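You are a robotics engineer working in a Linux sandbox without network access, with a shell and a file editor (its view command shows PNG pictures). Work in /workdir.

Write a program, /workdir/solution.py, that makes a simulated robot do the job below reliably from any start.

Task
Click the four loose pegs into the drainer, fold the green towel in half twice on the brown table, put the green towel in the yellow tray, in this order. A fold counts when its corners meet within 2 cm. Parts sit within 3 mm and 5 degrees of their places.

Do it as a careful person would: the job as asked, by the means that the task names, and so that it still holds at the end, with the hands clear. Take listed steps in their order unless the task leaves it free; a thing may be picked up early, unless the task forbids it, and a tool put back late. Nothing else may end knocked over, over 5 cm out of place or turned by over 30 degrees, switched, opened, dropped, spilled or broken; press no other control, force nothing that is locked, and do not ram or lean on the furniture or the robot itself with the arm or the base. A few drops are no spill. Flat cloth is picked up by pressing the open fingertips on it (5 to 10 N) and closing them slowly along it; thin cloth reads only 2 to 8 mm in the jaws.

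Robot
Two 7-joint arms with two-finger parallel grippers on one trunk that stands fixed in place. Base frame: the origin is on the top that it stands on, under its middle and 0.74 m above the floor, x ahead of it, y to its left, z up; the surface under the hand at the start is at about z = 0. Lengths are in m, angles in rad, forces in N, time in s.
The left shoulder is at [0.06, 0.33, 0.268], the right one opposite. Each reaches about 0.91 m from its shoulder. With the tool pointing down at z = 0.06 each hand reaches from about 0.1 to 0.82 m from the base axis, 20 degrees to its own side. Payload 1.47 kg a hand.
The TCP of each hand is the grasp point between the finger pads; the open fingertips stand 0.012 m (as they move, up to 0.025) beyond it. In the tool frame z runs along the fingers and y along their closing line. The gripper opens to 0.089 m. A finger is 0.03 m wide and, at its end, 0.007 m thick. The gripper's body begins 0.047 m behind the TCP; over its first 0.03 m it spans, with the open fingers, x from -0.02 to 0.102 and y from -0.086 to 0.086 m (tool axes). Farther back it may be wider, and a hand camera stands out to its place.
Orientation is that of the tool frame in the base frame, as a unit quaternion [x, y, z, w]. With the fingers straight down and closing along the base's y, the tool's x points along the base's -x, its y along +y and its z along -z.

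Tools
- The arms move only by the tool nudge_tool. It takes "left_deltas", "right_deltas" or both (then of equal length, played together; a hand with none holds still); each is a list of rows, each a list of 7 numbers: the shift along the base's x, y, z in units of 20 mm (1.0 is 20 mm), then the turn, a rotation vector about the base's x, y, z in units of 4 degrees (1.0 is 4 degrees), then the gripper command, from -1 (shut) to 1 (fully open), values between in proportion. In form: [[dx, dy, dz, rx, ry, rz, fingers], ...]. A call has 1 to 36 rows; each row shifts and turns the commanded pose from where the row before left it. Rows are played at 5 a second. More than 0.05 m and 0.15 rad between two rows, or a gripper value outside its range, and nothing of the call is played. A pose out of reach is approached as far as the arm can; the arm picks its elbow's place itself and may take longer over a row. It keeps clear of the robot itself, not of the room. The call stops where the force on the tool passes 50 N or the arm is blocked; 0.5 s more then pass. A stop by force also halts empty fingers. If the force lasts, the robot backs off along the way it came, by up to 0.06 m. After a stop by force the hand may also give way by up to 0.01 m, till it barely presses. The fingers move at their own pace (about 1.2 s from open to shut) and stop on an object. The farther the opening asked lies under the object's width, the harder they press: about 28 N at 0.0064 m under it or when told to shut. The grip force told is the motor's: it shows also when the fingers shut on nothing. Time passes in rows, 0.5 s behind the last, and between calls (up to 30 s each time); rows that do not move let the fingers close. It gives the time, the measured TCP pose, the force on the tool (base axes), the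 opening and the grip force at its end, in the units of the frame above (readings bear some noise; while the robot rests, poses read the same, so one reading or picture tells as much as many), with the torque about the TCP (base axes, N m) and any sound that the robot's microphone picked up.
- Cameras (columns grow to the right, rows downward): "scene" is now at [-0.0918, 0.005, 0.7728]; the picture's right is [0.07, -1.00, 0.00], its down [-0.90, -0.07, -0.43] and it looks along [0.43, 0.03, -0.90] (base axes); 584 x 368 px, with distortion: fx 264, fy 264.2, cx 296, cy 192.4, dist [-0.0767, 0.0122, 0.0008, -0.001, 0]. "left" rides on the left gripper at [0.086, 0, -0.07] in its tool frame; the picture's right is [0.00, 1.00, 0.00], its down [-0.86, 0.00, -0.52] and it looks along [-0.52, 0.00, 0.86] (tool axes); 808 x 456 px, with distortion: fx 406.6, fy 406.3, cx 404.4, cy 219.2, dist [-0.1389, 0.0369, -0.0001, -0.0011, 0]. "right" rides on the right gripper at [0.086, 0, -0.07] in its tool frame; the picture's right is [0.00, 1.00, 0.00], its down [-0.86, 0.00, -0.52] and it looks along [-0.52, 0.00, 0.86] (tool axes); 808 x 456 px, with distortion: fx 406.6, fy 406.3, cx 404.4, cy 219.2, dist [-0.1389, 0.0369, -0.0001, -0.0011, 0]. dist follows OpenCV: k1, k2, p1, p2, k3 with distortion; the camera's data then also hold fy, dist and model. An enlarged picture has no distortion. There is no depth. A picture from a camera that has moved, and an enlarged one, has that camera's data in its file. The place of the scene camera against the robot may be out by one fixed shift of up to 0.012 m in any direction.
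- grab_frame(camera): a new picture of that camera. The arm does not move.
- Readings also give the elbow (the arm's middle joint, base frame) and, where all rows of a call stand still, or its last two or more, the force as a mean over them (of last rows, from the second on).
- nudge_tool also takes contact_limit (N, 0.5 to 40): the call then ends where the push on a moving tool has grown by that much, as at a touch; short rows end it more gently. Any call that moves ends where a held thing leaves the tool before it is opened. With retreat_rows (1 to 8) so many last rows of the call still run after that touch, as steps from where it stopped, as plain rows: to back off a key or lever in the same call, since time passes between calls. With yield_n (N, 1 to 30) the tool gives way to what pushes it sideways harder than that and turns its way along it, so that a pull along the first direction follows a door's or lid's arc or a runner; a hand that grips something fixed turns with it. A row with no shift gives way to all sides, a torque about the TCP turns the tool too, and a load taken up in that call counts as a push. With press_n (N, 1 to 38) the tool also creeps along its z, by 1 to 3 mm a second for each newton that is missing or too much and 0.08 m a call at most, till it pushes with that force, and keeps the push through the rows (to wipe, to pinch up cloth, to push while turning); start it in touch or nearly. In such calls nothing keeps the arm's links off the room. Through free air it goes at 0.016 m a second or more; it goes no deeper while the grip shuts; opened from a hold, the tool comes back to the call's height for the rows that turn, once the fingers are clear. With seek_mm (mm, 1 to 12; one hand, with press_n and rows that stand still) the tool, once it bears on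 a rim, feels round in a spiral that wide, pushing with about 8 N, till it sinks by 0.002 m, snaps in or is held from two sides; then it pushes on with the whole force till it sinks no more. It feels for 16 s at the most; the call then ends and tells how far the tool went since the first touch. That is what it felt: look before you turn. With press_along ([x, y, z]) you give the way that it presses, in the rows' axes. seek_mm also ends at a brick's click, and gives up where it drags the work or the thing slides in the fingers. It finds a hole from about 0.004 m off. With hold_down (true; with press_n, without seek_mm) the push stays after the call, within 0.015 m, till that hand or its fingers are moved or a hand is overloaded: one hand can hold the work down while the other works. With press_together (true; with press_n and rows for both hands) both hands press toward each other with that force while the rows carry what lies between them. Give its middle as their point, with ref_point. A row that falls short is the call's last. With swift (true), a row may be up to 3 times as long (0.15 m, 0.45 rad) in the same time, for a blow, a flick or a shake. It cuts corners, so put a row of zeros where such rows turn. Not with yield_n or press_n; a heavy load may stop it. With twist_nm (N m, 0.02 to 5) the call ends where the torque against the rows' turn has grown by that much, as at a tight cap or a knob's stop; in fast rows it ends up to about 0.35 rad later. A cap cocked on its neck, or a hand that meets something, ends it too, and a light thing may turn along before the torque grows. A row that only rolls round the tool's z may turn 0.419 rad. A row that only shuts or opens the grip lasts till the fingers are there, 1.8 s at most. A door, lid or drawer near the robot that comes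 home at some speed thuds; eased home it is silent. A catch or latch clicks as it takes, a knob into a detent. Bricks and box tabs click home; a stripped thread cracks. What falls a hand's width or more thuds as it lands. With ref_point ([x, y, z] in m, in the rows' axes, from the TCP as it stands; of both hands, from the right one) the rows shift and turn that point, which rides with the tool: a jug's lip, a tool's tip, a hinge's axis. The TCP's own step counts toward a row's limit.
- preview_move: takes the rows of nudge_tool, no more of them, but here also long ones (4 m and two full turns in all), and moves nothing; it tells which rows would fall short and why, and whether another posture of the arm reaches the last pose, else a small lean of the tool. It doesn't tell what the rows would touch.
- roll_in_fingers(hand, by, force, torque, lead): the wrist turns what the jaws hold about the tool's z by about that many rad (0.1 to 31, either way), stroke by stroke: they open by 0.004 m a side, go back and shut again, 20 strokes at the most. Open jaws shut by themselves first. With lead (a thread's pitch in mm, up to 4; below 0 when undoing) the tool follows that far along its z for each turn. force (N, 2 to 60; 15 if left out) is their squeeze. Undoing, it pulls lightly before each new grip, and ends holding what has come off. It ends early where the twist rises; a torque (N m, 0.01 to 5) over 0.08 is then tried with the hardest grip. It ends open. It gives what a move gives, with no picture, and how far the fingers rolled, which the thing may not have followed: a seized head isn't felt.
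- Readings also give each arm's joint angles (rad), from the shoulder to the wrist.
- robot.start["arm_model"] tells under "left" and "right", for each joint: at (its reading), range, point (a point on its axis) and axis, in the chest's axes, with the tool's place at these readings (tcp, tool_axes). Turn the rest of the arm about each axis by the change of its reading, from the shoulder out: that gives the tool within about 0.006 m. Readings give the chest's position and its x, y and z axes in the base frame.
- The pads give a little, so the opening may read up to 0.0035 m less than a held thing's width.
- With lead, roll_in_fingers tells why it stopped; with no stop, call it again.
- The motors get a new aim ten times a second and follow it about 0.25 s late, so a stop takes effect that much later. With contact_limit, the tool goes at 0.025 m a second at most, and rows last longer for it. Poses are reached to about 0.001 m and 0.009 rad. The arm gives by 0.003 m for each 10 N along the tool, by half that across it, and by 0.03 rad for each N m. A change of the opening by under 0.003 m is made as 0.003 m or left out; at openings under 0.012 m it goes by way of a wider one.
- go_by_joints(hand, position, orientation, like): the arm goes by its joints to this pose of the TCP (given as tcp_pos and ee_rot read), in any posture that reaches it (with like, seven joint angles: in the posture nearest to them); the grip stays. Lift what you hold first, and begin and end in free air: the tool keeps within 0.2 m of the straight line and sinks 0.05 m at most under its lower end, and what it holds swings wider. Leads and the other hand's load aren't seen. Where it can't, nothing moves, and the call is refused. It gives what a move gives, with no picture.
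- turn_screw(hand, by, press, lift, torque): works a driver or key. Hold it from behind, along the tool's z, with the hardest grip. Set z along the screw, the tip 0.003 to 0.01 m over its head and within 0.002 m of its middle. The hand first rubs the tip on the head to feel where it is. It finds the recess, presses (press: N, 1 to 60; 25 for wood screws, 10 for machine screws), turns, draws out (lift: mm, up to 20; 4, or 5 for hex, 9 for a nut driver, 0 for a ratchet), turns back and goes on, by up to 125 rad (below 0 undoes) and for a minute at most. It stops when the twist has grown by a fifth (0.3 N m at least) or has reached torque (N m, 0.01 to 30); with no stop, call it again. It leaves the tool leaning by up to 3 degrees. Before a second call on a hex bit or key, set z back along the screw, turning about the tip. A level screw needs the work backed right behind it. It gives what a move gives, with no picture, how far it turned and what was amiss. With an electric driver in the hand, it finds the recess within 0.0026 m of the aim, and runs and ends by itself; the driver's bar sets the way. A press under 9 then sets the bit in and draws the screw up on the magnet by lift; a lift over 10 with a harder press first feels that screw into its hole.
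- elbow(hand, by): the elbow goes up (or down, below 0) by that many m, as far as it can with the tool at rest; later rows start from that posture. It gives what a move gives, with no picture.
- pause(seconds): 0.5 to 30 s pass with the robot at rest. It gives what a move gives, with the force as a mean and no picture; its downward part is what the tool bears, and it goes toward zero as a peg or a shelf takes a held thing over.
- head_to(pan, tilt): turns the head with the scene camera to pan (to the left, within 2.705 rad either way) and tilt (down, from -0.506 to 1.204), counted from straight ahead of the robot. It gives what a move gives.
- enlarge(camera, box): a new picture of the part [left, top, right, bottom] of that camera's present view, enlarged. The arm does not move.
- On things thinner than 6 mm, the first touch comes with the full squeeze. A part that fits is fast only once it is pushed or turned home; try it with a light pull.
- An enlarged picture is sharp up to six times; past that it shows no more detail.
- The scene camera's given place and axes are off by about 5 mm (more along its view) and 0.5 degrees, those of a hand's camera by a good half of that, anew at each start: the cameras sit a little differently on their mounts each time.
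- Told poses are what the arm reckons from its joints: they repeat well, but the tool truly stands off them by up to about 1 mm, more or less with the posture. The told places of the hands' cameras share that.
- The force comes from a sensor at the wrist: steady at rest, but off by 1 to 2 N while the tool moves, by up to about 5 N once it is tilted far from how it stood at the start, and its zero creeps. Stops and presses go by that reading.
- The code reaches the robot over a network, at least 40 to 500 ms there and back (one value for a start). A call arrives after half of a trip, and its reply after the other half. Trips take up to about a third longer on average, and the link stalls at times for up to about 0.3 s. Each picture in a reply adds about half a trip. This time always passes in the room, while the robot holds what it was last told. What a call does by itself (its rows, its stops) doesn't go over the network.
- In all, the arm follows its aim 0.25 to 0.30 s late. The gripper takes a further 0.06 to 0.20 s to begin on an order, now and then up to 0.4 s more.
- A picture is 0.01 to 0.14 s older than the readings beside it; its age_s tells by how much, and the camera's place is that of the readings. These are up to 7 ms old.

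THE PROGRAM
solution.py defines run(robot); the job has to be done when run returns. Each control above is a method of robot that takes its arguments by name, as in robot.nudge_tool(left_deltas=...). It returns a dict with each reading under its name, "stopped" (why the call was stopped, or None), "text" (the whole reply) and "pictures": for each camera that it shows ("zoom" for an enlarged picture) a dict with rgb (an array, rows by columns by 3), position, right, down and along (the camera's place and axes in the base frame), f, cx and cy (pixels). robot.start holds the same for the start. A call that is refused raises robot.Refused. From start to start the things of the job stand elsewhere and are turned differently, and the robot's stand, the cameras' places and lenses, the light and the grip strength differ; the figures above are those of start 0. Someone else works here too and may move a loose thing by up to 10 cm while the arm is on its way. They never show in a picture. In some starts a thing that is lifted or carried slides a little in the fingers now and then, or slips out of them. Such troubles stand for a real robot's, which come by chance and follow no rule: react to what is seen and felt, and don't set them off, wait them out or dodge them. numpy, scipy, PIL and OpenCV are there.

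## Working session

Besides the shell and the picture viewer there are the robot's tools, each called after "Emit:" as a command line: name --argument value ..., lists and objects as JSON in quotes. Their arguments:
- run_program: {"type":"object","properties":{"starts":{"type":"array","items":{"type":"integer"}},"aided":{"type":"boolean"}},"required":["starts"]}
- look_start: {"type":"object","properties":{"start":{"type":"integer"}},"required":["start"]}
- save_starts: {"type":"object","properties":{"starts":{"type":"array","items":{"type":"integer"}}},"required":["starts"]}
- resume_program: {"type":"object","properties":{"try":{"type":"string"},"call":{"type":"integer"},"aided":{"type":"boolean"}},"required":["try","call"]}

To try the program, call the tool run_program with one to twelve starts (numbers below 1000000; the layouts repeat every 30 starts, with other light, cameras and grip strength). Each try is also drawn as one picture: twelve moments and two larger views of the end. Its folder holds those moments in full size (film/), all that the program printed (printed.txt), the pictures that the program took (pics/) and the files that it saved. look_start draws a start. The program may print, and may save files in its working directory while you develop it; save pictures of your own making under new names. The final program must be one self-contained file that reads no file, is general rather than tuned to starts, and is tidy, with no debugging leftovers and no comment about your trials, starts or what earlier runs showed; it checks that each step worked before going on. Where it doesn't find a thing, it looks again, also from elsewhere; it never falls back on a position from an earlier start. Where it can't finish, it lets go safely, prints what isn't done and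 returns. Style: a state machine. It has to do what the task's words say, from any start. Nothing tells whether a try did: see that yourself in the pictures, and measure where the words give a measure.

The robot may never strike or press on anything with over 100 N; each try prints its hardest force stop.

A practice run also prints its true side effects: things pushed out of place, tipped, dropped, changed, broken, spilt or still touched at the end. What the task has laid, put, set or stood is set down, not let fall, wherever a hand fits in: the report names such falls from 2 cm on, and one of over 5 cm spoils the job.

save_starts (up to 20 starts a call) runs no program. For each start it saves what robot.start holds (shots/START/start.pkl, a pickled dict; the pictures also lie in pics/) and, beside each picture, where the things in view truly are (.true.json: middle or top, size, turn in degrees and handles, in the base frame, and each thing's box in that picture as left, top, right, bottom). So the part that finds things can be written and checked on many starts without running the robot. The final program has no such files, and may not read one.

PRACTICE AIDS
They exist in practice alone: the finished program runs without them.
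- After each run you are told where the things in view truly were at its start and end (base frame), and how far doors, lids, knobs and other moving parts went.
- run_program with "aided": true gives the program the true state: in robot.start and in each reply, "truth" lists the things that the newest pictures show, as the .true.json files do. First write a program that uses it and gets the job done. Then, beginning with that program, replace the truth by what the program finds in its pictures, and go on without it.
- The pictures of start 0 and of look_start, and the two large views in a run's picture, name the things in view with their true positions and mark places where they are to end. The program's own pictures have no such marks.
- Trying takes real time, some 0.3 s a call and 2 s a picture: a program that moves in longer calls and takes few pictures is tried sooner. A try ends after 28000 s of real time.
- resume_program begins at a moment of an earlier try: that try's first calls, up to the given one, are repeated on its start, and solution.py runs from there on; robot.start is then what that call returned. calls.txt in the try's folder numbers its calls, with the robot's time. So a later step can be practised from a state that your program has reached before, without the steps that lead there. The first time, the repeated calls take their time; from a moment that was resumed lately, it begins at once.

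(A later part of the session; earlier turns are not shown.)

```bash
cd /workdir; cat src/65_fold.py src/40_towel.py
```

```text
# ---------------------------------------------------------------- the job: folding the towel
LAID_Z = 0.036
# From a hanging fold's touch-down to its place: the share of the way that is left, and the share of the height.
TRAILING = ((1.0, 1.0), (0.7, 0.87), (0.42, 0.55), (0.15, 0.16), (0.0, 0.0))
# The once folded towel's end is laid well over the tray's rim, then drawn back until it no longer droops.
LAID_OVER, OVERHANG = 0.036, 0.0115
END_GRIP = 0.05             # where that end is taken, from its corners
END_OPENING, END_LEAN = 0.036, np.radians(47)
STAYS = 0.155               # this much of the towel stays on the table, which brings the second fold just over the rim


def trailing(end, back, hang, drag):
    """Places for a hand that lays what hangs from it down behind itself."""
    run, top = hang - TIPS + drag, hang + 0.004
    return [at(end + run * back, top + 0.04), *(at(end + left * run * back, LAID_Z + high * (top - LAID_Z))
                                                for left, high in TRAILING)]


def pad_at(place, az, lean, toward, opening):
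    """The pose that has the tip of the lower pad at that place, the fingers slanting toward a direction."""
    back, upper = at(-np.sin(lean) * toward, np.cos(lean)), at(np.cos(lean) * toward, np.sin(lean))
    reach = np.interp(opening, (0.0, 0.045, MAX_OPENING), (TIPS, 0.0215, 0.012))
    return Pose(place + reach * back + opening / 2 * upper, az, lean * toward)


class Folder(Spreader):
    """The states that fold the towel twice and lay it in the tray."""

    def __init__(self, robot):
        super().__init__(robot)
        self.tolerance = CORNER_GAP     # how much of a corner may be missing; it grows if one will not lie flat

    def corners_whole(self):
        return max(self.missing.values()) < self.tolerance

    def look_down(self, hand, xy, az):
        above = easy(hand, at(xy, 0.17), az)
        if distance(self.arms.place(hand), above.p) > 0.04:
            self.move_over({hand: above})
        self.arms.go(hand, above, opening=ASTRIDE, slack=0.02)
        return self.arms.look(hand)

    def far_corner(self, hand, edge):
        """A close view of the short edge on the hand's side, and its far corner as it would lie if flat, or None."""
        inward, along = -SIDE[hand] * direction(edge.yaw), across(direction(edge.yaw))
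        tip = edge.centre - edge.size[0] / 2 * inward
        cloth = cloth_near(self.look_down(hand, tip + 0.11 * along, heading(inward)), tip + 0.11 * along, 0.2)
        for run, depth in ((inward, along), (along, inward)):
            tip = tip + (cloth.edge(tip, run, depth, (0.03, 0.08)) + FRINGE) * depth
        note("far corner", hand, tip, np.isfinite(tip).all() and (cloth.gap(tip), true_near(Corner(tip, 0, 0))))
        return cloth, Corner(tip, heading(inward + along), np.pi / 2) if np.isfinite(tip).all() else None

    def astride_middle(self, hand, edge):
        """The hand on the towel's middle line at the short edge on its side; None unless that edge lies straight."""
        inward, along = -SIDE[hand] * direction(edge.yaw), across(direction(edge.yaw))
        cloth, corner = self.far_corner(hand, edge)
        if corner and cloth.gap(corner.tip) > CORNER_GAP and self.iron(hand, corner):
            cloth, corner = self.far_corner(hand, edge)
        if corner is None:
            return None
        self.missing[hand] = max(self.missing[hand], cloth.gap(corner.tip))
        middle, runs = TOWEL[1] / 2, np.arange(0.05, 0.3, 0.002)
        inside = cloth.edge(corner.tip, along, inward, (middle - 0.02, middle + 0.02), 0.035)
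        stripe = cloth.stripe(corner.tip + 0.01 * inward, along, inward, middle - 0.025, middle + 0.02)
        depth = runs[np.argmin(cloth.profile(cloth.mask, corner.tip, along, inward, runs, (0.03, 0.045, 0.06)) > 0.5)]
        note("end", hand, corner.tip, "stripe", stripe, "depth", depth, "inside", inside)
        if not (abs(stripe - middle) < 0.011 and depth > 0.212 and np.isfinite(inside)):
            return None
        xy = corner.tip + stripe_side(middle, stripe) * along + (inside + HEM_INSIDE) * inward
        return Pose(at(xy, TIPS), heading(inward)) if self.hand_fits(hand, xy, heading(inward), ASTRIDE) else None

    def size_up(self):
        """Looks at how the towel lies. If it is flat, both hands take its middle line; else it is spread further."""
        cloth = self.find_towel()
        patch = Grid(self.spot(-0.2, -0.19, 0.0)[:2], self.spot(0.0, 0.19, 0.0)[:2], 0.005)
        if cloth.view.sample(yellowness(cloth.view), patch.level(TRAY_RIM)).mean() > 0.03:
            raise Setback("the tray stands on the towel's patch")
        edge = cloth.far_edge()
        note("edge", tuple(edge), cloth.area, self.missing)
        flat = abs(edge.size[0] - TOWEL[0]) < 0.025 and edge.size[1] > 0.25 and cloth.area > 0.068
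        if not (flat and self.corners_whole()):
            return self.take_corner(cloth)
        self.slide_tray(self.tray_aside)
        poses = {hand: self.astride_middle(hand, edge) for hand in HANDS}
        if all(poses.values()) and self.corners_whole():
            if self.nip(poses):
                return self.fold_once
            self.let_go(*HANDS)
            return self.size_up
        self.park(*HANDS)
        if self.corners_whole():
            return self.take_corner(cloth)
        self.tolerance += 0.002
        return self.take_corner(cloth, single=True)

    def fold_once(self):
        """Lifts the towel by its middle line and trails it down double, one end on the tray's rim."""
        arms, side = self.arms, SIDE[self.tray_hand]
        half = np.array([0.0, self.span() / 2 + 0.0015, 0.0])
        self.together({hand: easy(hand, at(arms.place(hand), 0.18), arms.pose(hand).az) for hand in HANDS}, step=0.015)
        arms.look("left")
        end = self.tray.centre + (0.055, -side * (TRAY_SIZE[0] / 2 - LAID_OVER + HEM_INSIDE + half[1]))
        way = [{hand: easy(hand, place + SIDE[hand] * half + (hand == self.tray_hand) * 0.026 * UP, -SIDE[hand] * np.pi / 2)
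                for hand in HANDS} for place in trailing(end, direction(np.pi), TOWEL[1] / 2 + 0.013, 0.065)]
        way = [{hand: pose._replace(p=pose.p - at(TIPS * pose.lean, 0.0)) for hand, pose in stage.items()} for stage in way]
        self.together(way[0], step=0.02)
        self.check_holds(*HANDS)
        self.together(*way[1:], step=0.012)
        self.check_holds(*HANDS)
        return self.draw_back

    def leave_fold(self, hand):
        """Opens a hand away from the fold that it holds, and lifts it off."""
        self.arms.ease_fingers({hand: direction(np.pi)}, np.linspace(0.005, 0.054, 8))
        self.arms.go(hand, self.arms.shifted(hand, 0.05 * UP), step=0.025)

    def draw_back(self):
        """The hand at the towel's other end draws it back until a finger fits under the end on the rim."""
        arms, hand, puller = self.arms, self.tray_hand, OTHER[self.tray_hand]
        toward, corner = np.array([0.0, SIDE[puller]]), arms.place(hand)[:2] - (TOWEL[1] / 2 - 0.013, 0.0)
        self.leave_fold(hand)
        excess = 0.012
        for _ in range(4):
            arms.go(puller, arms.shifted(puller, at(excess * toward, 0.0)), step=0.005)
            excess = self.end_on_rim(corner, toward, END_GRIP, TRAY_RIM + 0.003)[2] - OVERHANG
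            note_truth(arms)
            if excess < 0.0025:
                break
        self.leave_fold(puller)
        return self.fold_twice

    def lying_box(self):
        """The rectangle of the folded towel's part that lies flat on the table, pointing away from the tray."""
        cloth = self.from_above(self.tray_hand, self.spot(-0.11, 0.1 * SIDE[self.tray_hand], 0.0)[:2])
        part = self.tray.outside(cloth.outline) > 0.05
        box = cloth.box(part if part.any() else slice(None), np.pi / 2)
        width = np.median(cloth.profile(cloth.mask, box.centre, direction(box.yaw), across(direction(box.yaw)),
                                        np.linspace(-0.4, 0.4, 9) * box.size[0], np.arange(-0.15, 0.15, 0.001))) * 0.3
        note("box", tuple(box), "width", width)
        if not 0.0 < width - TOWEL[1] / 2 < 0.015:
            raise Setback("the towel did not fold as it should")
        return box._replace(yaw=box.yaw - np.pi * (self.tray_hand == "left"))

    def find_end(self, hand, corner, inward, beside, z):
        """The place on an end of the folded towel, at height z, that lies that far beside the corner at its near edge."""
        along = across(inward) * np.sign(across(inward)[0])
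        view = self.look_down(hand, corner + 0.025 * along + 0.02 * inward, heading(along))
        side, end = (cloth_near(view, corner, 0.15, height) for height in (z / 2, z))
        corner = corner + (side.edge(corner, inward, along, (0.015, 0.055), 0.035) + FRINGE + beside) * along
        place = corner + (end.edge(corner, along, inward, (-0.035, 0.015), 0.04) + FRINGE) * inward
        note("end", hand, place)
        if np.isnan(place).any():
            raise Setback("the folded towel's end was not found")
        return place

    def rim_under(self, place, toward, beside=0.0):
        """Where the line through a place leaves the tray in that direction; it may pass that far beside the tray."""
        points = place + np.arange(-0.45, 0.1, 0.0005)[:, None] * toward
        inside = points[self.tray._replace(size=TRAY_SIZE + (0.0, 2 * beside)).outside(points) < 0]
        if not len(inside):
            raise Setback("the towel does not lie in line with the tray")
        return inside[-1]

    def end_on_rim(self, near, toward, beside, height):
        """A place on the end that overhangs the rim, beside the corner near; the rim's place there; the overhang."""
        end = self.find_end(self.tray_hand, self.rim_under(near, toward, 0.02) - 0.015 * toward, toward, beside, height)
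        rim = self.rim_under(end, toward)
        note("overhang", (rim - end) @ toward)
        if not 0.003 < (rim - end) @ toward < 0.04:
            raise Setback("the towel's end does not lie on the tray's rim")
        return end, rim, (rim - end) @ toward

    def find_overhang(self, beside, height):
        """The end and the rim as end_on_rim gives them, and the way along the towel."""
        self.park(OTHER[self.tray_hand])
        box = self.lying_box()
        toward = direction(box.yaw)
        corner = box.centre - box.size[1] / 2 * SIDE[self.tray_hand] * across(toward)
        return *self.end_on_rim(corner, toward, beside, height)[:2], toward

    def take_end(self, rim, toward):
        """Slips the lower finger under the end that overhangs the rim, and closes on it while lifting it."""
        arms, hand = self.arms, self.tray_hand
        start, az = rim - 0.006 * toward, heading(SIDE[hand] * across(toward))
        arms.go(hand, *(pad_at(at(start - 0.04 * toward, z), az, END_LEAN, toward, END_OPENING) for z in (0.08, 0.0135)),
                step=0.025, opening=END_OPENING)
        arms.go(hand, pad_at(at(start, 0.0135), az, END_LEAN, toward, END_OPENING), step=0.008)
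        arms.look(hand)
        arms.steer(hand, [(pad_at(at(start + 0.004 * share ** 3 * toward, 0.0135 + 0.014 * share), az, END_LEAN, toward, width), width)
                          for share, width in zip(np.linspace(0, 1, 9)[1:], np.linspace(END_OPENING, NEARLY_SHUT, 9)[1:])])
        arms.grip({hand: 0.0})
        note("end held", arms.opening(hand))
        arms.look(hand); note_truth(arms)
        self.check_holds(hand)

    def fold_twice(self):
        """Draws the towel over the rim by half, and turns that half back over on to the other end."""
        arms, hand = self.arms, self.tray_hand
        end, rim, toward = self.find_overhang(END_GRIP, TRAY_RIM + 0.003)
        self.take_end(rim, toward)
        az, depth = heading(SIDE[hand] * across(toward)), distance(end, rim)
        corner = rim + STAYS * toward - END_GRIP * SIDE[hand] * across(toward)
        pull = 0.197 - depth
        for _ in range(3):
            arms.go(hand, pad_at(at(rim - 0.9 * pull * toward, 0.026 + 0.42 * pull), az, np.radians(35), toward, 0.003), step=0.012)
            goal = self.find_end(OTHER[hand], corner, -toward, END_GRIP, 0.003)
            excess = (goal - rim) @ toward - STAYS
            note("excess", excess); note_truth(arms)
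            if excess < 0.004:
                break
            pull += 0.6 * excess
        self.park(OTHER[hand])
        arms.look(hand)
        self.check_holds(hand)
        toward = unit(goal - rim)
        az, last = heading(SIDE[hand] * across(toward)), np.radians(20)
        stop = goal - (depth + 0.007) * toward
        hinge, radius = at(goal - 0.166 * toward, 0.025), TOWEL[0] / 2 - depth - 0.005
        way = [pad_at(hinge + radius * at(-np.sin(lean) * toward, np.cos(lean)), az, 0.55 * lean, toward, 0.003)
               for lean in np.radians([40, 20, 0, -20])] + [pad_at(at(stop, 0.024), az, -last, toward, 0.003)]
        arms.go(hand, *way, step=0.015)
        arms.look(hand); note_truth(arms)
        self.check_holds(hand)
        arms.grip({hand: 0.014})
        arms.go(hand, arms.shifted(hand, at(0.03 * toward, 0.0)), arms.shifted(hand, at(0.04 * toward, 0.03)), step=0.008)
        arms.look(hand); note_truth(arms)
        return self.carry

    def carry(self):
        """Takes the folded towel by its last fold and draws it over the rim into the tray."""
        arms, hand = self.arms, self.tray_hand
        end, rim, toward = self.find_overhang(TOWEL[1] / 4, TRAY_RIM + 0.008)
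        self.take_end(rim, toward)
        arms.go(hand, arms.shifted(hand, 0.008 * UP))
        back = direction(self.tray.yaw) * np.sign(direction(self.tray.yaw) @ toward)
        az, depth = heading(SIDE[hand] * across(back)), distance(end, rim)
        way = [pad_at(at(self.tray.centre + run * back, z), az, np.radians(lean), back, 0.005)
               for run, z, lean in ((0.06, 0.036, 40), (-0.03, 0.03, 40), (depth - 0.09, 0.014, 30))]
        arms.go(hand, *way, step=0.012)
        arms.look(hand); note_truth(arms)
        self.check_holds(hand)
        arms.steer(hand, [(pad_at(at(self.tray.centre + (depth - 0.09) * back, 0.014), az, np.radians(30), back, width), width)
                          for width in (0.012, 0.02, 0.028)])
        arms.go(hand, arms.shifted(hand, at(-0.014 * back, 0.006)), arms.shifted(hand, at(-0.035 * back, 0.06)), step=0.008)
        return self.check_towel

    def check_towel(self):
        """Looks whether the towel lies in the tray, and has the size that two good folds give."""
        arms, hand = self.arms, self.tray_hand
        view = self.look_at_tray()
        cloth = cloth_near(view, self.tray.centre, 0.24, TRAY_FLOOR + 0.005)
        box = cloth.box(slice(None), self.tray.yaw)
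        note("packet", tuple(box), cloth.area, self.tray.outside(cloth.outline).max()); note_truth(self.arms)
        if cloth.area < 0.015 or self.tray.outside(cloth.outline).max() > 0.005:
            raise Setback("the towel does not lie in the tray")
        if (np.abs(box.size - 2 * FRINGE - TOWEL / 2) > (0.01, 0.011)).any():
            raise Setback("the towel in the tray is not neatly folded")
        return self.towel_done

    def put_down(self):
        """After a setback: takes empty hands out of the way, lays down the towel if it is held, and lets go."""
        arms = self.arms
        holding = [hand for hand in HANDS if self.holds(hand)]
        for hand in HANDS:
            if hand not in holding:
                self.let_go(hand)
                arms.go(hand, arms.shifted(hand, (0.0, 0.04 * SIDE[hand] * (self.span() < 0.2), 0.03)), slack=1.0)
                self.park(hand)
        if len(holding) == 2 and any(arms.place(hand)[2] > 0.13 for hand in holding):
            self.trail(min(self.span(), 0.34))
        elif len(holding) == 1 and arms.place(holding[0])[2] > 0.06:
            self.holder = holding[0]
            self.draw_out(LANE_DOWN)
        self.let_go(*HANDS)
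        self.missing = dict.fromkeys(HANDS, np.inf)
        return self.make_room
# ---------------------------------------------------------------- seeing the towel
TOWEL = np.array([0.37, 0.272])
STRIPE_PITCH, STRIPE_WIDTH = 0.068, 0.010       # the pale stripes run along the towel's length
FRINGE = 0.0025                                 # the towel looks this much larger all round
# A pinch leaves a crease, and one near a corner would make the corner stand up. So the towel is
# taken by a ridge that meets a short edge this far from the corner, or that points at the corner.
HEM_ALONG, HEM_INSIDE, NOSE_INSIDE = 0.054, 0.016, 0.045
Corner = namedtuple("Corner", "tip inward angle")
# az: from the ridge's outer end into the cloth; square: for one on a short edge, the corner as it would lie if flat
Ridge = namedtuple("Ridge", "xy az square", defaults=(None,))


def disc(radius):
    cells = int(round(radius))
    return cv2.getStructuringElement(cv2.MORPH_ELLIPSE, (2 * cells + 1, 2 * cells + 1))


def stripe_side(guess, middle):
    """The place nearest to a guess that lies within the stripe with that middle."""
    return np.clip(guess, middle - STRIPE_WIDTH / 2, middle + STRIPE_WIDTH / 2)


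class Cloth:
    """The towel's outline on the table as one view shows it: its green, and the pale stripes next to that."""

    def __init__(self, view, low, high, step=0.0015, z=0.002):
        self.view = view
        self.grid = grid = Grid(low, high, step)
        pixels = view.project(grid.level(z))
        self.seen = view.shows(pixels, 1)
        red, green, blue = (sample(plane, pixels) for plane in view.colours)
        tint = (green - red) / (green + red + 10)
        core = (tint > 0.06) & (green > 1.08 * blue) & (green > 22)
        core = cv2.morphologyEx(core.astype(np.uint8), cv2.MORPH_OPEN, disc(0.002 / step))
        beyond = cv2.distanceTransform(1 - core, cv2.DIST_L2, 3) * step
        wood = tint[(beyond < 0.06) & (tint < -0.06) & (blue > 0.35 * green)]
        pale = (tint > (0.52 * np.median(wood) if wood.size else -0.06)) & (blue > 0.52 * green) & (green > 45)
        mask = (core | (pale & (beyond < 0.016))).astype(np.uint8)
        mask = cv2.morphologyEx(cv2.morphologyEx(mask, cv2.MORPH_CLOSE, disc(0.002 / step)), cv2.MORPH_OPEN, disc(1))
        outline = max(cv2.findContours(mask, cv2.RETR_EXTERNAL, cv2.CHAIN_APPROX_NONE)[0], key=cv2.contourArea,
                      default=np.zeros((1, 1, 2), np.int32))
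        self.mask = cv2.drawContours(np.zeros_like(mask), [outline], 0, 1, cv2.FILLED)
        plain = np.median(tint[core > 0]) if core.any() else 1.0
        self.stripes = (np.clip(1.4 - 2 * tint / plain, 0, 1) * self.mask).astype(np.float32)
        self.cells = outline[:, 0]
        self.outline = grid.place(self.cells)
        self.true_edge = ndimage.binary_erosion(self.seen, iterations=3)[self.cells[:, 1], self.cells[:, 0]]
        self.area = self.mask.sum() * step ** 2

    def covers(self, xy):
        return sample(self.mask, self.grid.cell(xy)) > 0

    def gap(self, xy):
        """How far a place lies outside the towel."""
        return 0.0 if self.covers(xy) else float(np.linalg.norm(self.outline - xy, axis=1).min())

    def box(self, part, yaw):
        """The smallest rectangle round a part of the outline, its first side the one that is nearer to that yaw."""
        centre, size, angle = cv2.minAreaRect(self.outline[part].astype(np.float32))
        quarters = int(np.round((yaw - np.radians(angle)) / (np.pi / 2)))
        return Box(np.array(centre), np.radians(angle + 90 * quarters), np.roll(size, quarters))

    def corners(self, radius=0.03, widest=np.radians(150)):
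        """The outline's corners, the sharpest first."""
        kernel = disc(radius / self.grid.step).astype(np.float32)
        offsets = np.arange(len(kernel), dtype=np.float32) - len(kernel) // 2
        columns, rows = self.cells.T

        def summed(weights, image):
            return cv2.filter2D(image.astype(np.float32), -1, weights, borderType=cv2.BORDER_CONSTANT)[rows, columns]

        angles = 2 * np.pi * summed(kernel / kernel.sum(), self.mask | ~self.seen)
        inward = np.arctan2(summed(kernel * offsets[:, None], self.mask), summed(kernel * offsets, self.mask))
        found = []
        for k in np.argsort(angles)[:np.sum(angles < widest)]:
            near = np.linalg.norm(self.outline - self.outline[k], axis=1) < 0.6 * radius
            if angles[k] <= angles[near].min() and not near[found].any():
                found.append(k)
        return [Corner(self.outline[k], float(inward[k]), float(angles[k])) for k in found]

    def far_edge(self):
        """The straight edge that faces away from the robot, as a Box that points left; no length if there is none."""
        rows = self.mask.any(1)
        far = np.stack([np.where(self.mask, self.grid.xy[..., 0], -1.0).max(1), self.grid.xy[:, 0, 1]], 1)[rows]
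        yaws = np.radians(np.arange(68, 112.1, 0.5))
        depths = across(direction(yaws)) @ far.T
        on_edge = np.abs(depths - np.median(depths, 1, keepdims=True)) < 0.005
        points = far[on_edge[on_edge.sum(1).argmax()]]
        if len(points) < 10:
            return Box(far.mean(0), np.pi / 2, np.zeros(2))
        frame = Box(points.mean(0), np.pi / 2 - np.arctan(np.polyfit(points[:, 1], points[:, 0], 1)[0]), None)
        runs, depths = frame.local(self.outline).T
        runs = runs[depths < 0.09]
        return Box(frame.place(((runs.min() + runs.max()) / 2, 0.0)), frame.yaw,
                   np.array([np.ptp(runs), len(points) * self.grid.step / np.sin(frame.yaw)]))

    def edge(self, start, along, inward, band, reach=0.025):
        """How far inward of a line the outline runs, over a band along the line; nan if it isn't seen there."""
        points = self.outline[self.true_edge] - start
        run, depth = points @ along, points @ inward
        depth = depth[(run > band[0]) & (run < band[1]) & (np.abs(depth) < reach)]
        return float(np.median(depth)) if len(depth) * self.grid.step > 0.4 * (band[1] - band[0]) else np.nan

    def profile(self, image, start, along, inward, runs, depths):
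        """For each run along a line: a map's mean over the depths inward of it."""
        places = start + np.asarray(runs)[:, None, None] * along + np.asarray(depths)[:, None] * inward
        return sample(image.astype(np.float32), self.grid.cell(places)).mean(1)

    def stripe(self, start, along, inward, low, high):
        """How far along a short edge a stripe meets it, between low and high; nan if none does."""
        runs = np.arange(low, high, 0.001)
        pale = ndimage.uniform_filter1d(self.profile(self.stripes, start, along, inward, runs,
                                                     np.linspace(0.006, 0.036, 11)), 5)
        band = (np.abs(runs - runs[pale.argmax()]) < STRIPE_WIDTH) & (pale > 0.5 * pale.max())
        return float(runs[band].mean()) if pale.max() > 0.6 else np.nan

    def stripe_run(self, within=None):
        """The stripes' direction (in a Box, if one is given), and from 0 to 1 how well they agree on it."""
        pale = cv2.GaussianBlur(self.stripes, (0, 0), 0.002 / self.grid.step)
        inside = cv2.erode(self.mask, disc(0.006 / self.grid.step)) > 0
        if within is not None:
            inside &= within.outside(self.grid.xy) < 0
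        doubled = -(cv2.Sobel(pale, -1, 1, 0) + 1j * cv2.Sobel(pale, -1, 0, 1))[inside] ** 2
        return float(np.angle(doubled.sum()) / 2 % np.pi), float(np.abs(doubled.sum()) / (np.abs(doubled).sum() + 1e-9))

    def hem_ridge(self, corner):
        """The ridge on a corner's short edge, if that lies flat and free up to its first stripe; else None."""
        index = np.linalg.norm(self.outline - corner.tip, axis=1).argmin()
        runs = np.arange(-0.04, 0.09, 0.001)
        for way in (1, -1):
            points = self.outline[(index + way * np.arange(1 + len(self.outline) // 2)) % len(self.outline)]
            away = np.maximum.accumulate(np.linalg.norm(points - points[0], axis=1))
            part = points[(away > 0.022) & (away < 0.078)]
            if len(part) < 10:
                continue
            _, spreads, (along, _) = np.linalg.svd(part - part.mean(0), full_matrices=False)
            along = along * np.sign(along @ (part[-1] - points[0]))
            inward = across(along) * np.sign(across(along) @ direction(corner.inward))
            start = part.mean(0) + along * ((points[0] - part.mean(0)) @ along)
            stripe = self.stripe(start, along, inward, 0.03, 0.088)
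            between = (runs > stripe - 0.045) & (runs < stripe - 0.012)
            pale, covered = (self.profile(image, start, along, inward, runs, np.linspace(low, 0.038, 9))
                             for image, low in ((self.stripes, 0.006), (self.mask, 0.028)))
            if (between.any() and spreads[1] / np.sqrt(len(part)) < 0.002 and pale[between].mean() < 0.2
                    and covered[between].min() > 0.5):
                long_edge = stripe_side(runs[covered > 0.5][0] + FRINGE + STRIPE_PITCH, stripe) - STRIPE_PITCH
                square = Corner(start + long_edge * along, heading(along + inward), np.pi / 2)
                return Ridge(square.tip + HEM_ALONG * along + HEM_INSIDE * inward, heading(inward), square)
        return None

    def nose_ridge(self, corner):
        """A ridge that points at a corner, in the middle of the cloth behind it."""
        offsets = self.grid.xy[self.mask > 0] - corner.tip
        behind = offsets[np.abs(np.linalg.norm(offsets, axis=1) - NOSE_INSIDE) < 0.01]
        inward = unit(behind.mean(0)) if len(behind) else direction(corner.inward)
        return Ridge(corner.tip + NOSE_INSIDE * inward, heading(inward))

    def ridge(self, corner):
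        return self.hem_ridge(corner) or self.nose_ridge(corner)

    def missing(self, ridge):
        """How far short the corner by a ridge ends; infinite unless the ridge is on a short edge."""
        return self.gap(ridge.square.tip) if ridge.square else np.inf


def cloth_near(view, xy, reach, z=0.002):
    """The towel round a place in a close view, taken to lie at that height."""
    return Cloth(view, xy - reach, xy + reach, 0.001, z)
```

```bash
cd /workdir; cat src/20_motion.py src/50_job.py src/55_pegs.py
```

```text
# ---------------------------------------------------------------- moving the arms
class Pose(namedtuple("Pose", "p az lean", defaults=(np.zeros(2),))):
    """The TCP's place; az: where the hand's camera side points; lean: where to and how far the fingers slant."""

    def rotation(self):
        return slant(self.lean) * Rotation.from_euler("yz", [np.pi, self.az - np.pi])


def slant(lean):
    return Rotation.from_rotvec(at(-across(lean), 0.0))


def radial(hand, point):
    """Direction from the arm's base to a point."""
    return heading(np.asarray(point)[:2] - BASE[hand])


def lean_needed(hand, place):
    """The least outward lean (inward below zero) that keeps the wrist well within reach and the elbow off the wall."""
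    leans = np.radians(sorted(range(-44, 61, 2), key=abs))
    out = distance(place[:2], BASE[hand]) - WRIST_BACK * np.sin(leans) - WRIST_ASIDE * np.cos(leans)
    up = place[2] - SHOULDER_Z + WRIST_BACK * np.cos(leans) - WRIST_ASIDE * np.sin(leans)
    wrist = np.hypot(out, up)
    spread = np.arccos(np.clip((UPPER_ARM ** 2 + wrist ** 2 - FOREARM ** 2) / (2 * UPPER_ARM * wrist), -1, 1))
    elbow = UPPER_ARM * np.cos(np.arctan2(up, out) + spread)
    return leans[np.argmin(np.abs(wrist - np.clip(wrist, *WRIST_RANGE)) + np.maximum(-ELBOW_BACK - elbow, 0))]


def easy(hand, place, az=None):
    """A pose at that place, as upright as the arm's reach allows; unless told, the camera points outward."""
    place, outward = np.asarray(place, float), radial(hand, place)
    return Pose(place, outward if az is None else az, lean_needed(hand, place) * direction(outward))


def raised(hand, pose, z):
    """The pose at another height, leaning as much more as the arm needs there."""
    return Pose(at(pose.p, z), pose.az, pose.lean + easy(hand, at(pose.p, z)).lean)


def unwound(hand, pose):
    """The same pose, its azimuth counted so that the last joint never has to pass its stop."""
    outward = radial(hand, pose.p)
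    return pose._replace(az=outward + wrap(pose.az - outward))


def blend(a, b, share):
    return Pose(*(x + (y - x) * share for x, y in zip(a, b)))


def swing(hand, start, end, count=None):
    """Poses that lead from start to end round the arm's own base instead of across it."""
    first, turn = radial(hand, start.p), wrap(radial(hand, end.p) - radial(hand, start.p))
    count = count or int(abs(turn) / 0.45) + 1
    end, poses = unwound(hand, end), []
    for share in np.arange(1, count + 1) / count:
        reach = np.interp(share, (0, 1), [distance(pose.p[:2], BASE[hand]) for pose in (start, end)])
        pose = blend(start, end, share)
        poses.append(pose._replace(p=at(BASE[hand] + reach * direction(first + share * turn), pose.p[2])))
    return poses


class Arms:
    """The robot's controls, with the newest readings kept."""

    def __init__(self, robot):
        self.robot = robot
        self.reading = robot.start
        self.heard = ""
        self.mount = {hand: np.zeros(6) for hand in HANDS}
        self.asked = {hand: 0.0 if self.squeeze(hand) > 3 else self.opening(hand) for hand in HANDS}

    def call(self, control, **arguments):
        try:
            reply = getattr(self.robot, control)(**arguments)
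        except self.robot.Refused as refusal:
            raise Setback(f"{control} was refused: {refusal}") from None
        if "left_tcp_pos" in reply:
            self.reading = reply
        self.heard += str(reply.get("heard", ""))
        return reply

    # readings
    def place(self, hand):
        return np.array(self.reading[hand + "_tcp_pos"], float)

    def rotation(self, hand):
        return Rotation.from_quat(self.reading[hand + "_ee_rot"])

    def force(self, hand):
        return np.array(self.reading[hand + "_ft_force"], float)

    def opening(self, hand):
        return float(self.reading[hand + "_gripper_width"])

    def squeeze(self, hand):
        return float(self.reading[hand + "_grasp_force"])

    def pose(self, hand):
        place, fingers = self.place(hand), self.rotation(hand).apply(UP)
        lean = unit(fingers[:2]) * np.arctan2(np.hypot(*fingers[:2]), -fingers[2])
        az = heading((slant(lean).inv() * self.rotation(hand)).apply((1.0, 0.0, 0.0)))
        wound = radial(hand, place) + SIDE[hand] * self.reading[hand + "_joint angles"][6]
        return Pose(place, wound + wrap(az - wound), lean)

    # pictures
    def picture(self, camera):
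        return self.call("grab_frame", camera=camera)["pictures"][camera]

    def look(self, camera):
        picture = self.picture(camera)
        return hand_view(picture, self.place(camera), self.mount[camera]) if camera in HANDS else View(picture)

    def enlarge(self, camera, view, points, margin):
        """An enlarged picture of the part of the present view that holds the points."""
        pixels = view.project(points)
        low = np.clip(pixels.min(0) - margin, 0, view.size - 24)
        high = np.clip(pixels.max(0) + margin, low + 20, view.size - 1)
        reply = self.call("enlarge", camera=camera, box=[int(v) for v in (*low, *high)])
        return View(reply["pictures"]["zoom"], view.shift, view.turn)

    # moves
    def _rows(self, ways, step):
        """Rows that take each hand through its poses, all hands in step."""
        tracks = {hand: [self.pose(hand)] for hand in ways}
        for stage in zip(*ways.values()):
            legs = {hand: (tracks[hand][-1], unwound(hand, pose)) for hand, pose in zip(ways, stage)}
            length = max(max(distance(a.p, b.p) / step, np.hypot(b.az - a.az, distance(a.lean, b.lean)) / (3.2 * step))
                         for a, b in legs.values())
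            count = max(1, int(np.ceil(length - 0.02)))
            for hand, (a, b) in legs.items():
                tracks[hand] += [blend(a, b, k / count) for k in range(1, count + 1)]
        rows = {}
        for hand, track in tracks.items():
            turns = [self.rotation(hand)] + [pose.rotation() for pose in track[1:]]
            fingers = self.fingers(self.asked[hand])
            rows[hand] = [[*((b.p - a.p) / ROW_SHIFT), *((s * r.inv()).as_rotvec() / ROW_TURN), fingers]
                          for a, b, r, s in zip(track, track[1:], turns, turns[1:])]
        return rows

    @staticmethod
    def fingers(opening):
        return float(np.clip(2 * opening / MAX_OPENING - 1, -1, 1))

    def play(self, rows, **options):
        """Plays rows; tells whether they ended at a touch that was asked for."""
        for first in range(0, len(next(iter(rows.values()))), MAX_ROWS):
            part = {hand + "_deltas": np.array(part[first:first + MAX_ROWS], float).tolist()
                    for hand, part in rows.items()}
            reply = self.call("nudge_tool", **part, **options)
            if reply["stopped"]:
                if "as much as was asked" in reply["stopped"] or ("seek_mm" in options and "sank" in reply["stopped"]):
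                    return True
                raise (Slipped if "left the tool" in reply["stopped"] else Setback)(reply["stopped"])
        return False

    def travel(self, ways, step=0.045, openings=None, slack=0.004, **options):
        """Moves one or both hands through lists of poses; tells whether a touch ended the move."""
        self.asked.update(openings or {})
        for _ in range(2):
            if self.play(self._rows(ways, step), **options):
                return True
            ways = {hand: way[-1:] for hand, way in ways.items() if distance(self.place(hand), way[-1].p) > slack}
            if not ways:
                return False
        raise Setback(f"the {' and '.join(ways)} hand fell short of its aim")

    def go(self, hand, *poses, opening=None, **options):
        return self.travel({hand: poses}, openings=None if opening is None else {hand: opening}, **options)

    def swing_to(self, hand, pose, *then, **options):
        return self.go(hand, *swing(hand, self.pose(hand), pose), *then, **options)

    def press(self, hand, force, rows, shift=(0.0, 0.0), **options):
        """Pushes straight down with that force, meanwhile shifting sideways."""
        row = [*(np.asarray(shift) / rows / ROW_SHIFT), 0, 0, 0, 0, self.fingers(self.asked[hand])]
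        self.play({hand: [row] * rows}, press_n=force, press_along=[0, 0, -1], **options)

    def shifted(self, hand, shift):
        pose = self.pose(hand)
        return pose._replace(p=pose.p + np.asarray(shift, float))

    def grip(self, openings):
        self.asked.update(openings)
        for _ in range(2):
            with contextlib.suppress(Slipped):
                return self.play({hand: [[0] * 6 + [self.fingers(opening)]] for hand, opening in openings.items()})

    def ease_fingers(self, towards, widths, **options):
        """Takes the fingers slowly through these openings; the finger on the side toward stays where it is."""
        self.asked.update({hand: widths[-1] for hand in towards})
        with contextlib.suppress(Slipped):
            self.play({hand: [[*(toward * (before - width) / 2 / ROW_SHIFT), 0, 0, 0, 0, self.fingers(width)]
                              for before, width in zip([widths[0], *widths], widths)]
                       for hand, toward in towards.items()}, **options)

    def steer(self, hand, steps, **options):
        """Plays one row for each pair of a pose and an opening."""
        poses = [self.pose(hand)] + [unwound(hand, pose) for pose, _ in steps]
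        turns = [self.rotation(hand)] + [pose.rotation() for pose in poses[1:]]
        self.asked[hand] = steps[-1][1]
        with contextlib.suppress(Slipped):
            self.play({hand: [[*((b.p - a.p) / ROW_SHIFT), *((s * r.inv()).as_rotvec() / ROW_TURN), self.fingers(opening)]
                              for a, b, r, s, (_, opening) in zip(poses, poses[1:], turns, turns[1:], steps)]},
                      **options)

    def raise_elbows(self):
        """Brings an elbow that has drifted to the side, where there may be a wall, back over its arm."""
        for hand in HANDS:
            aside = across(direction(radial(hand, self.place(hand)))) @ (self.reading[hand + "_elbow"][:2] - BASE[hand])
            if abs(aside) > 0.08:
                was, tcp = np.array(self.reading[hand + "_elbow"]), self.place(hand)
                self.call("elbow", hand=hand, by=0.25)
                note("elbow", hand, aside, was, np.array(self.reading[hand + "_elbow"]), self.place(hand) - tcp)

    def reachable(self, ways):
        """Asks the robot whether the hands can go through these poses from where they are."""
        rows = self._rows(ways, 0.3)
        try:
            reply = self.call("preview_move", **{hand + "_deltas": np.array(part).tolist() for hand, part in rows.items()})
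        except Setback:
            return False
        return "fall short" not in reply["text"]

    def take_posture(self, hand, pose):
        """Goes to a pose by the joints, into the posture with the elbow straight up."""
        outward = radial(hand, pose.p)
        like = [-SIDE[hand] * outward, -0.5, 0.0, 2.1, 0.0, 1.4, SIDE[hand] * wrap(pose.az - outward)]
        reply = self.call("go_by_joints", hand=hand, position=pose.p.tolist(),
                          orientation=pose.rotation().as_quat().tolist(), like=like)
        if reply["stopped"]:
            raise Setback(reply["stopped"])
# ---------------------------------------------------------------- the job: looking round
def lookout(hand, x=0.42, y=0.28):
    return Pose(np.array([x, y * SIDE[hand], 0.38]), 0.0, np.radians([12, 0]))


class Worker:
    """What all states share: the arms, what has been found, and looking round."""

    def __init__(self, robot):
        self.arms = Arms(robot)
        self.table = self.tray = self.drainer = self.block = self.head_view = None
        self.calibrated = set()

    def begin(self):
        for hand in sorted(HANDS, key=lambda hand: -abs(self.arms.place(hand)[1])):
            self.arms.take_posture(hand, lookout(hand))
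        self.arms.call("head_to", pan=0.0, tilt=1.12)
        return self.survey

    def calibrated_look(self, hand):
        """A picture with the fingers open, which also tells how the camera sits if that isn't known yet."""
        arms = self.arms
        picture = arms.picture(hand)
        mount = None if hand in self.calibrated else find_mount(View(picture))
        if mount is not None:
            arms.mount[hand] = mount
            self.calibrated.add(hand)
        return hand_view(picture, arms.place(hand), arms.mount[hand])

    def look_round(self, x=0.42, y=0.28):
        """Pictures of the whole table from both hands, with open and with shut fingers, and from the head."""
        arms = self.arms
        for hand in HANDS:
            if distance(arms.place(hand), lookout(hand, x, y).p) > 0.01 or arms.opening(hand) < 0.085:
                arms.swing_to(hand, lookout(hand, x, y), opening=MAX_OPENING)
        arms.grip({hand: MAX_OPENING for hand in HANDS})
        views = [self.calibrated_look(hand) for hand in HANDS]
        arms.grip({hand: 0.012 for hand in HANDS})
        return views + [arms.look(camera) for camera in (*HANDS, "scene")]

    def note_drainer(self, drainer):
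        """Keeps the drainer's pose, its sockets numbered as before."""
        if self.drainer is not None and abs(wrap(drainer.yaw - self.drainer.yaw)) > np.pi / 2:
            drainer = drainer._replace(yaw=drainer.yaw + np.pi)
        self.drainer = drainer

    def survey_things(self):
        """Finds the table and what stands on it, looking again from elsewhere if something is missed."""
        for spot in ((0.42, 0.28), (0.36, 0.17), (0.40, 0.38)):
            views = self.look_round(*spot)
            self.table = self.table or find_table(views)
            tray, drainer = find_tray(views, self.table), find_drainer(views[:-1], self.table)
            if tray and drainer:
                self.tray, self.head_view = tray, views[-1]
                self.note_drainer(drainer)
                return views
        raise Setback("the tray or the drainer was not found")
# ---------------------------------------------------------------- the job: the pegs
PEG_COUNT = 4
PEG_GRIP = 0.092            # TCP above the collar's underside: the top is held, the hand clears other pegs
CARRY_Z, PEG_OPENING = 0.26, 0.03
PEG_LEANS, PEG_TURNS = np.radians([-15, -7, 0]), np.radians([0, 25, -25, 50, -50, 75, -75, 100, -100])


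class PegWorker(Worker):
    """The states that take the pegs from the block and click them into the drainer."""

    def __init__(self, robot):
        super().__init__(robot)
        self.free_sockets = None
        self.hand, self.lean, self.turn = "left", PEG_LEANS[0], 0.0
        self.peg_from = None        # where the held peg stood
        self.socket = None          # where it is to go
        self.seated = 0.0           # the TCP's height when it is home
        self.standing = False       # whether it has been let go in its socket, but isn't known to be fast

    def over(self, xy, z, outward=0.0):
        """The peg hand above a place; with no turn its camera is on the far side from the arm's base."""
        az = radial(self.hand, xy) + self.turn
        return Pose(at(xy + outward * direction(az), z), az, self.lean * direction(az))

    def choose_attitude(self, way, leans=None, turns=PEG_TURNS):
        """Sets the first lean and turn with which the hand can go the way."""
        for self.turn, self.lean in itertools.product(turns, [self.lean] if leans is None else leans):
            poses = way()
            if self.arms.reachable({self.hand: swing(self.hand, self.arms.pose(self.hand), poses[0]) + poses[1:]}):
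                return poses
        raise Setback("the hand cannot get there")

    def view_from_above(self, xy, z, outward, leans=None, **options):
        self.arms.swing_to(self.hand, *self.choose_attitude(lambda: [self.over(xy, z, outward)], leans), **options)

    def survey(self):
        views = self.survey_things()
        block, pegs, quality = max((find_block(view, self.table, self.drainer) for view in views),
                                   key=lambda found: found[2])
        if quality < 0.25 or not pegs:
            raise Setback("no peg was found")
        self.block = block
        self.hand = min(HANDS, key=lambda hand: max(distance(BASE[hand], box.centre) for box in (block, self.drainer)))
        return self.fetch_peg if self.free_sockets is not None else self.count_sockets

    def count_sockets(self):
        views = []
        for outward in (0.10, 0.05):
            self.view_from_above(self.drainer.centre, CARRY_Z, outward, PEG_LEANS, opening=MAX_OPENING)
            views.append(self.calibrated_look(self.hand))
        self.follow_drainer(views)
        freeness = [socket_freeness(views, middle) for middle in self.drainer.place(SOCKETS)]
        note("freeness", np.round(freeness, 2))
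        free = sorted(np.argsort(freeness)[-PEG_COUNT:])
        if min(freeness[k] for k in free) < 0.4:
            raise Setback("the drainer's free sockets were not all seen")
        self.free_sockets = free
        return self.fetch_peg

    def follow_drainer(self, views):
        """Finds the drainer afresh in close pictures; it may have been moved."""
        drainer, score = fit_drainer(views, self.drainer)
        note("drainer", score, drainer.centre - self.drainer.centre)
        if score < 0.2:
            drainer = find_drainer(views, self.table) or find_drainer([self.arms.look("scene")], self.table)
        if drainer is None:
            raise Setback("the drainer was not found")
        self.note_drainer(drainer)

    def fetch_peg(self):
        arms, hand = self.arms, self.hand
        self.view_from_above(self.block.centre, 0.21, 0.04, PEG_LEANS, opening=MAX_OPENING)
        block, pegs, quality = find_block(arms.look(hand), self.table, self.drainer)
        note("block", quality, len(pegs))
        if quality < 0.25 or not pegs:
            raise Setback("the block is no longer where it was")
        self.block, peg = block, pegs[0]
        nearest = min(distance(socket, BASE[hand]) for socket in self.drainer.place(SOCKETS[self.free_sockets]))
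        arms.asked[hand] = PEG_OPENING
        self.choose_attitude(lambda: [self.over(peg, z) for z in (0.165, BLOCK_TOP + PEG_GRIP - 0.012, CARRY_Z)],
                             PEG_LEANS[:1] if nearest < 0.19 else PEG_LEANS)
        arms.go(hand, self.over(peg, 0.165), step=0.02)
        peg, score = fit_peg([arms.look(hand)], peg, BLOCK_TOP)
        note("peg", peg, score, np.degrees(self.lean))
        if score < 0.25:
            raise Setback("the peg is no longer where it was")
        if arms.go(hand, self.over(peg, 0.15), self.over(peg, BLOCK_TOP + PEG_GRIP), contact_limit=6):
            raise Setback("the fingers met something above the peg")
        arms.grip({hand: 0.0})
        self.peg_from = peg
        if not self.holds_peg():
            raise Setback("the fingers missed the peg")
        arms.go(hand, self.over(peg, 0.14), step=0.012)
        arms.go(hand, self.over(peg, CARRY_Z), step=0.03)
        return self.aim_peg

    def holds_peg(self):
        return self.arms.asked[self.hand] == 0 and 0.008 < self.arms.opening(self.hand) < 0.016

    def aim_peg(self):
        """Takes the peg over the next free socket, and sees where that is and how far the peg hangs down."""
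        arms, hand = self.arms, self.hand
        self.view_from_above(self.drainer.centre, CARRY_Z, 0.07, step=0.035)
        self.follow_drainer([arms.look(hand)])
        socket = self.drainer.place(SOCKETS[self.free_sockets[0]])
        others = np.delete(self.drainer.place(SOCKETS), self.free_sockets, 0) - socket
        sights = direction(radial(hand, socket) + PEG_TURNS)
        hidden = np.any((sights @ others.T > 0) & (sights @ others.T < 0.085) & (np.abs(across(sights) @ others.T) < 0.02), 1)
        way = self.choose_attitude(lambda: [self.over(socket, z) for z in (CARRY_Z, 0.165, 0.112)],
                                   turns=PEG_TURNS[~hidden])
        arms.go(hand, *way[:2], step=0.03)
        if not self.holds_peg():
            raise Setback("the peg slipped out")
        view = arms.look(hand)
        self.socket, score = fit_socket(view, socket)
        tcp = arms.place(hand)
        (hang,), _ = climb(lambda hangs: peg_match(view, tcp - hangs * UP), (PEG_GRIP + 0.01,), (0.001,), 3, 15)
        self.seated = SOCKET_RIM + hang
        note("socket", self.socket, score, "held", hang, np.degrees(self.turn))
        if score < 0.25:
            raise Setback("the socket is no longer where it was")
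        return self.seat_peg

    def seat_peg(self):
        """Feels the peg into the socket and pushes until it clicks."""
        arms, hand = self.arms, self.hand
        arms.heard = ""
        arms.go(hand, self.over(self.socket, 0.16), self.over(self.socket, self.seated), contact_limit=4)
        arms.press(hand, 8, 5)
        note("first", arms.place(hand) - at(self.socket, self.seated), arms.heard)
        if arms.place(hand)[2] > self.seated + PEG_STUB - 0.002:
            arms.press(hand, 10, 4, seek_mm=6)
            self.socket = arms.place(hand)[:2]
            note("seek", arms.place(hand) - at(self.socket, self.seated), arms.heard, arms.reading["text"][-300:])
            if arms.place(hand)[2] > self.seated + PEG_STUB - 0.002:
                raise Setback("the peg did not enter its socket")
        shifted = np.zeros(2)
        for force in (17, 23):
            if "snap" not in arms.heard:
                drift = self.socket - arms.place(hand)[:2]
                arms.press(hand, force, 7, drift)
                shifted += drift
                note("press", force, arms.place(hand) - at(self.socket, self.seated), arms.heard)
        arms.press(hand, 1.5, 5, -shifted)
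        self.standing = True
        arms.grip({hand: PEG_OPENING})
        arms.go(hand, arms.shifted(hand, 0.09 * UP), step=0.03)
        return self.next_peg if "snap" in arms.heard and not P.get('deaf') else self.press_peg

    def press_peg(self):
        """No click was heard: pushes on the peg's top with shut fingers, and feels whether it is down."""
        arms, hand, top = self.arms, self.hand, SOCKET_RIM + PEG_LENGTH + TIPS
        arms.go(hand, *self.choose_attitude(lambda: [self.over(self.socket, 0.21)]), step=0.03, opening=PEG_OPENING)
        place, score = fit_peg([arms.look(hand)], self.socket, SOCKET_RIM)
        note("standing", place, score)
        if score < 0.2:
            self.standing = False
            raise Setback("the peg does not stand in its socket")
        arms.grip({hand: 0.0})
        way = self.choose_attitude(lambda: [self.over(place, top + TIPS * (np.cos(self.lean) - 1) + rise, -TIPS * self.lean)
                                            for rise in (0.03, 0.012, -0.004)])
        arms.go(hand, *way[:2], step=0.02)
        arms.go(hand, way[2], contact_limit=4)
        arms.press(hand, 26, 8)
        arms.press(hand, 3, 5)
        proud = arms.place(hand)[2] - top
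        note("proud", proud, arms.heard)
        arms.go(hand, arms.shifted(hand, 0.06 * UP), step=0.03)
        if abs(proud) > 0.003 and "snap" not in arms.heard:
            raise Setback("the peg did not click")
        return self.next_peg

    def next_peg(self):
        self.standing = False
        self.free_sockets.pop(0)
        return self.fetch_peg if self.free_sockets else self.pegs_done

    def clear_peg_hand(self):
        """After a setback: lifts the hand clear, with its peg unless that already stands in a socket."""
        arms, hand = self.arms, self.hand
        place = arms.place(hand)
        self.standing |= bool(self.holds_peg() and self.drainer.outside(place) < 0
                              and place[2] < self.seated + PEG_STUB - 0.004)
        if self.standing or not self.holds_peg():
            arms.grip({hand: PEG_OPENING})
        if place[2] < CARRY_Z - 0.02:
            arms.go(hand, arms.shifted(hand, (CARRY_Z - 0.02 - place[2]) * UP), step=0.02, slack=0.03)
        return self.press_peg if self.standing else self.aim_peg if self.holds_peg() else self.survey

    def put_peg_back(self):
        arms, hand = self.arms, self.hand
        way = self.choose_attitude(lambda: [self.over(self.peg_from, z) for z in (CARRY_Z, 0.15, BLOCK_TOP + PEG_GRIP)])
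        arms.swing_to(hand, *way[:2], step=0.03)
        arms.go(hand, way[2], contact_limit=4)
        arms.grip({hand: PEG_OPENING})
        arms.go(hand, way[0], step=0.03)
```

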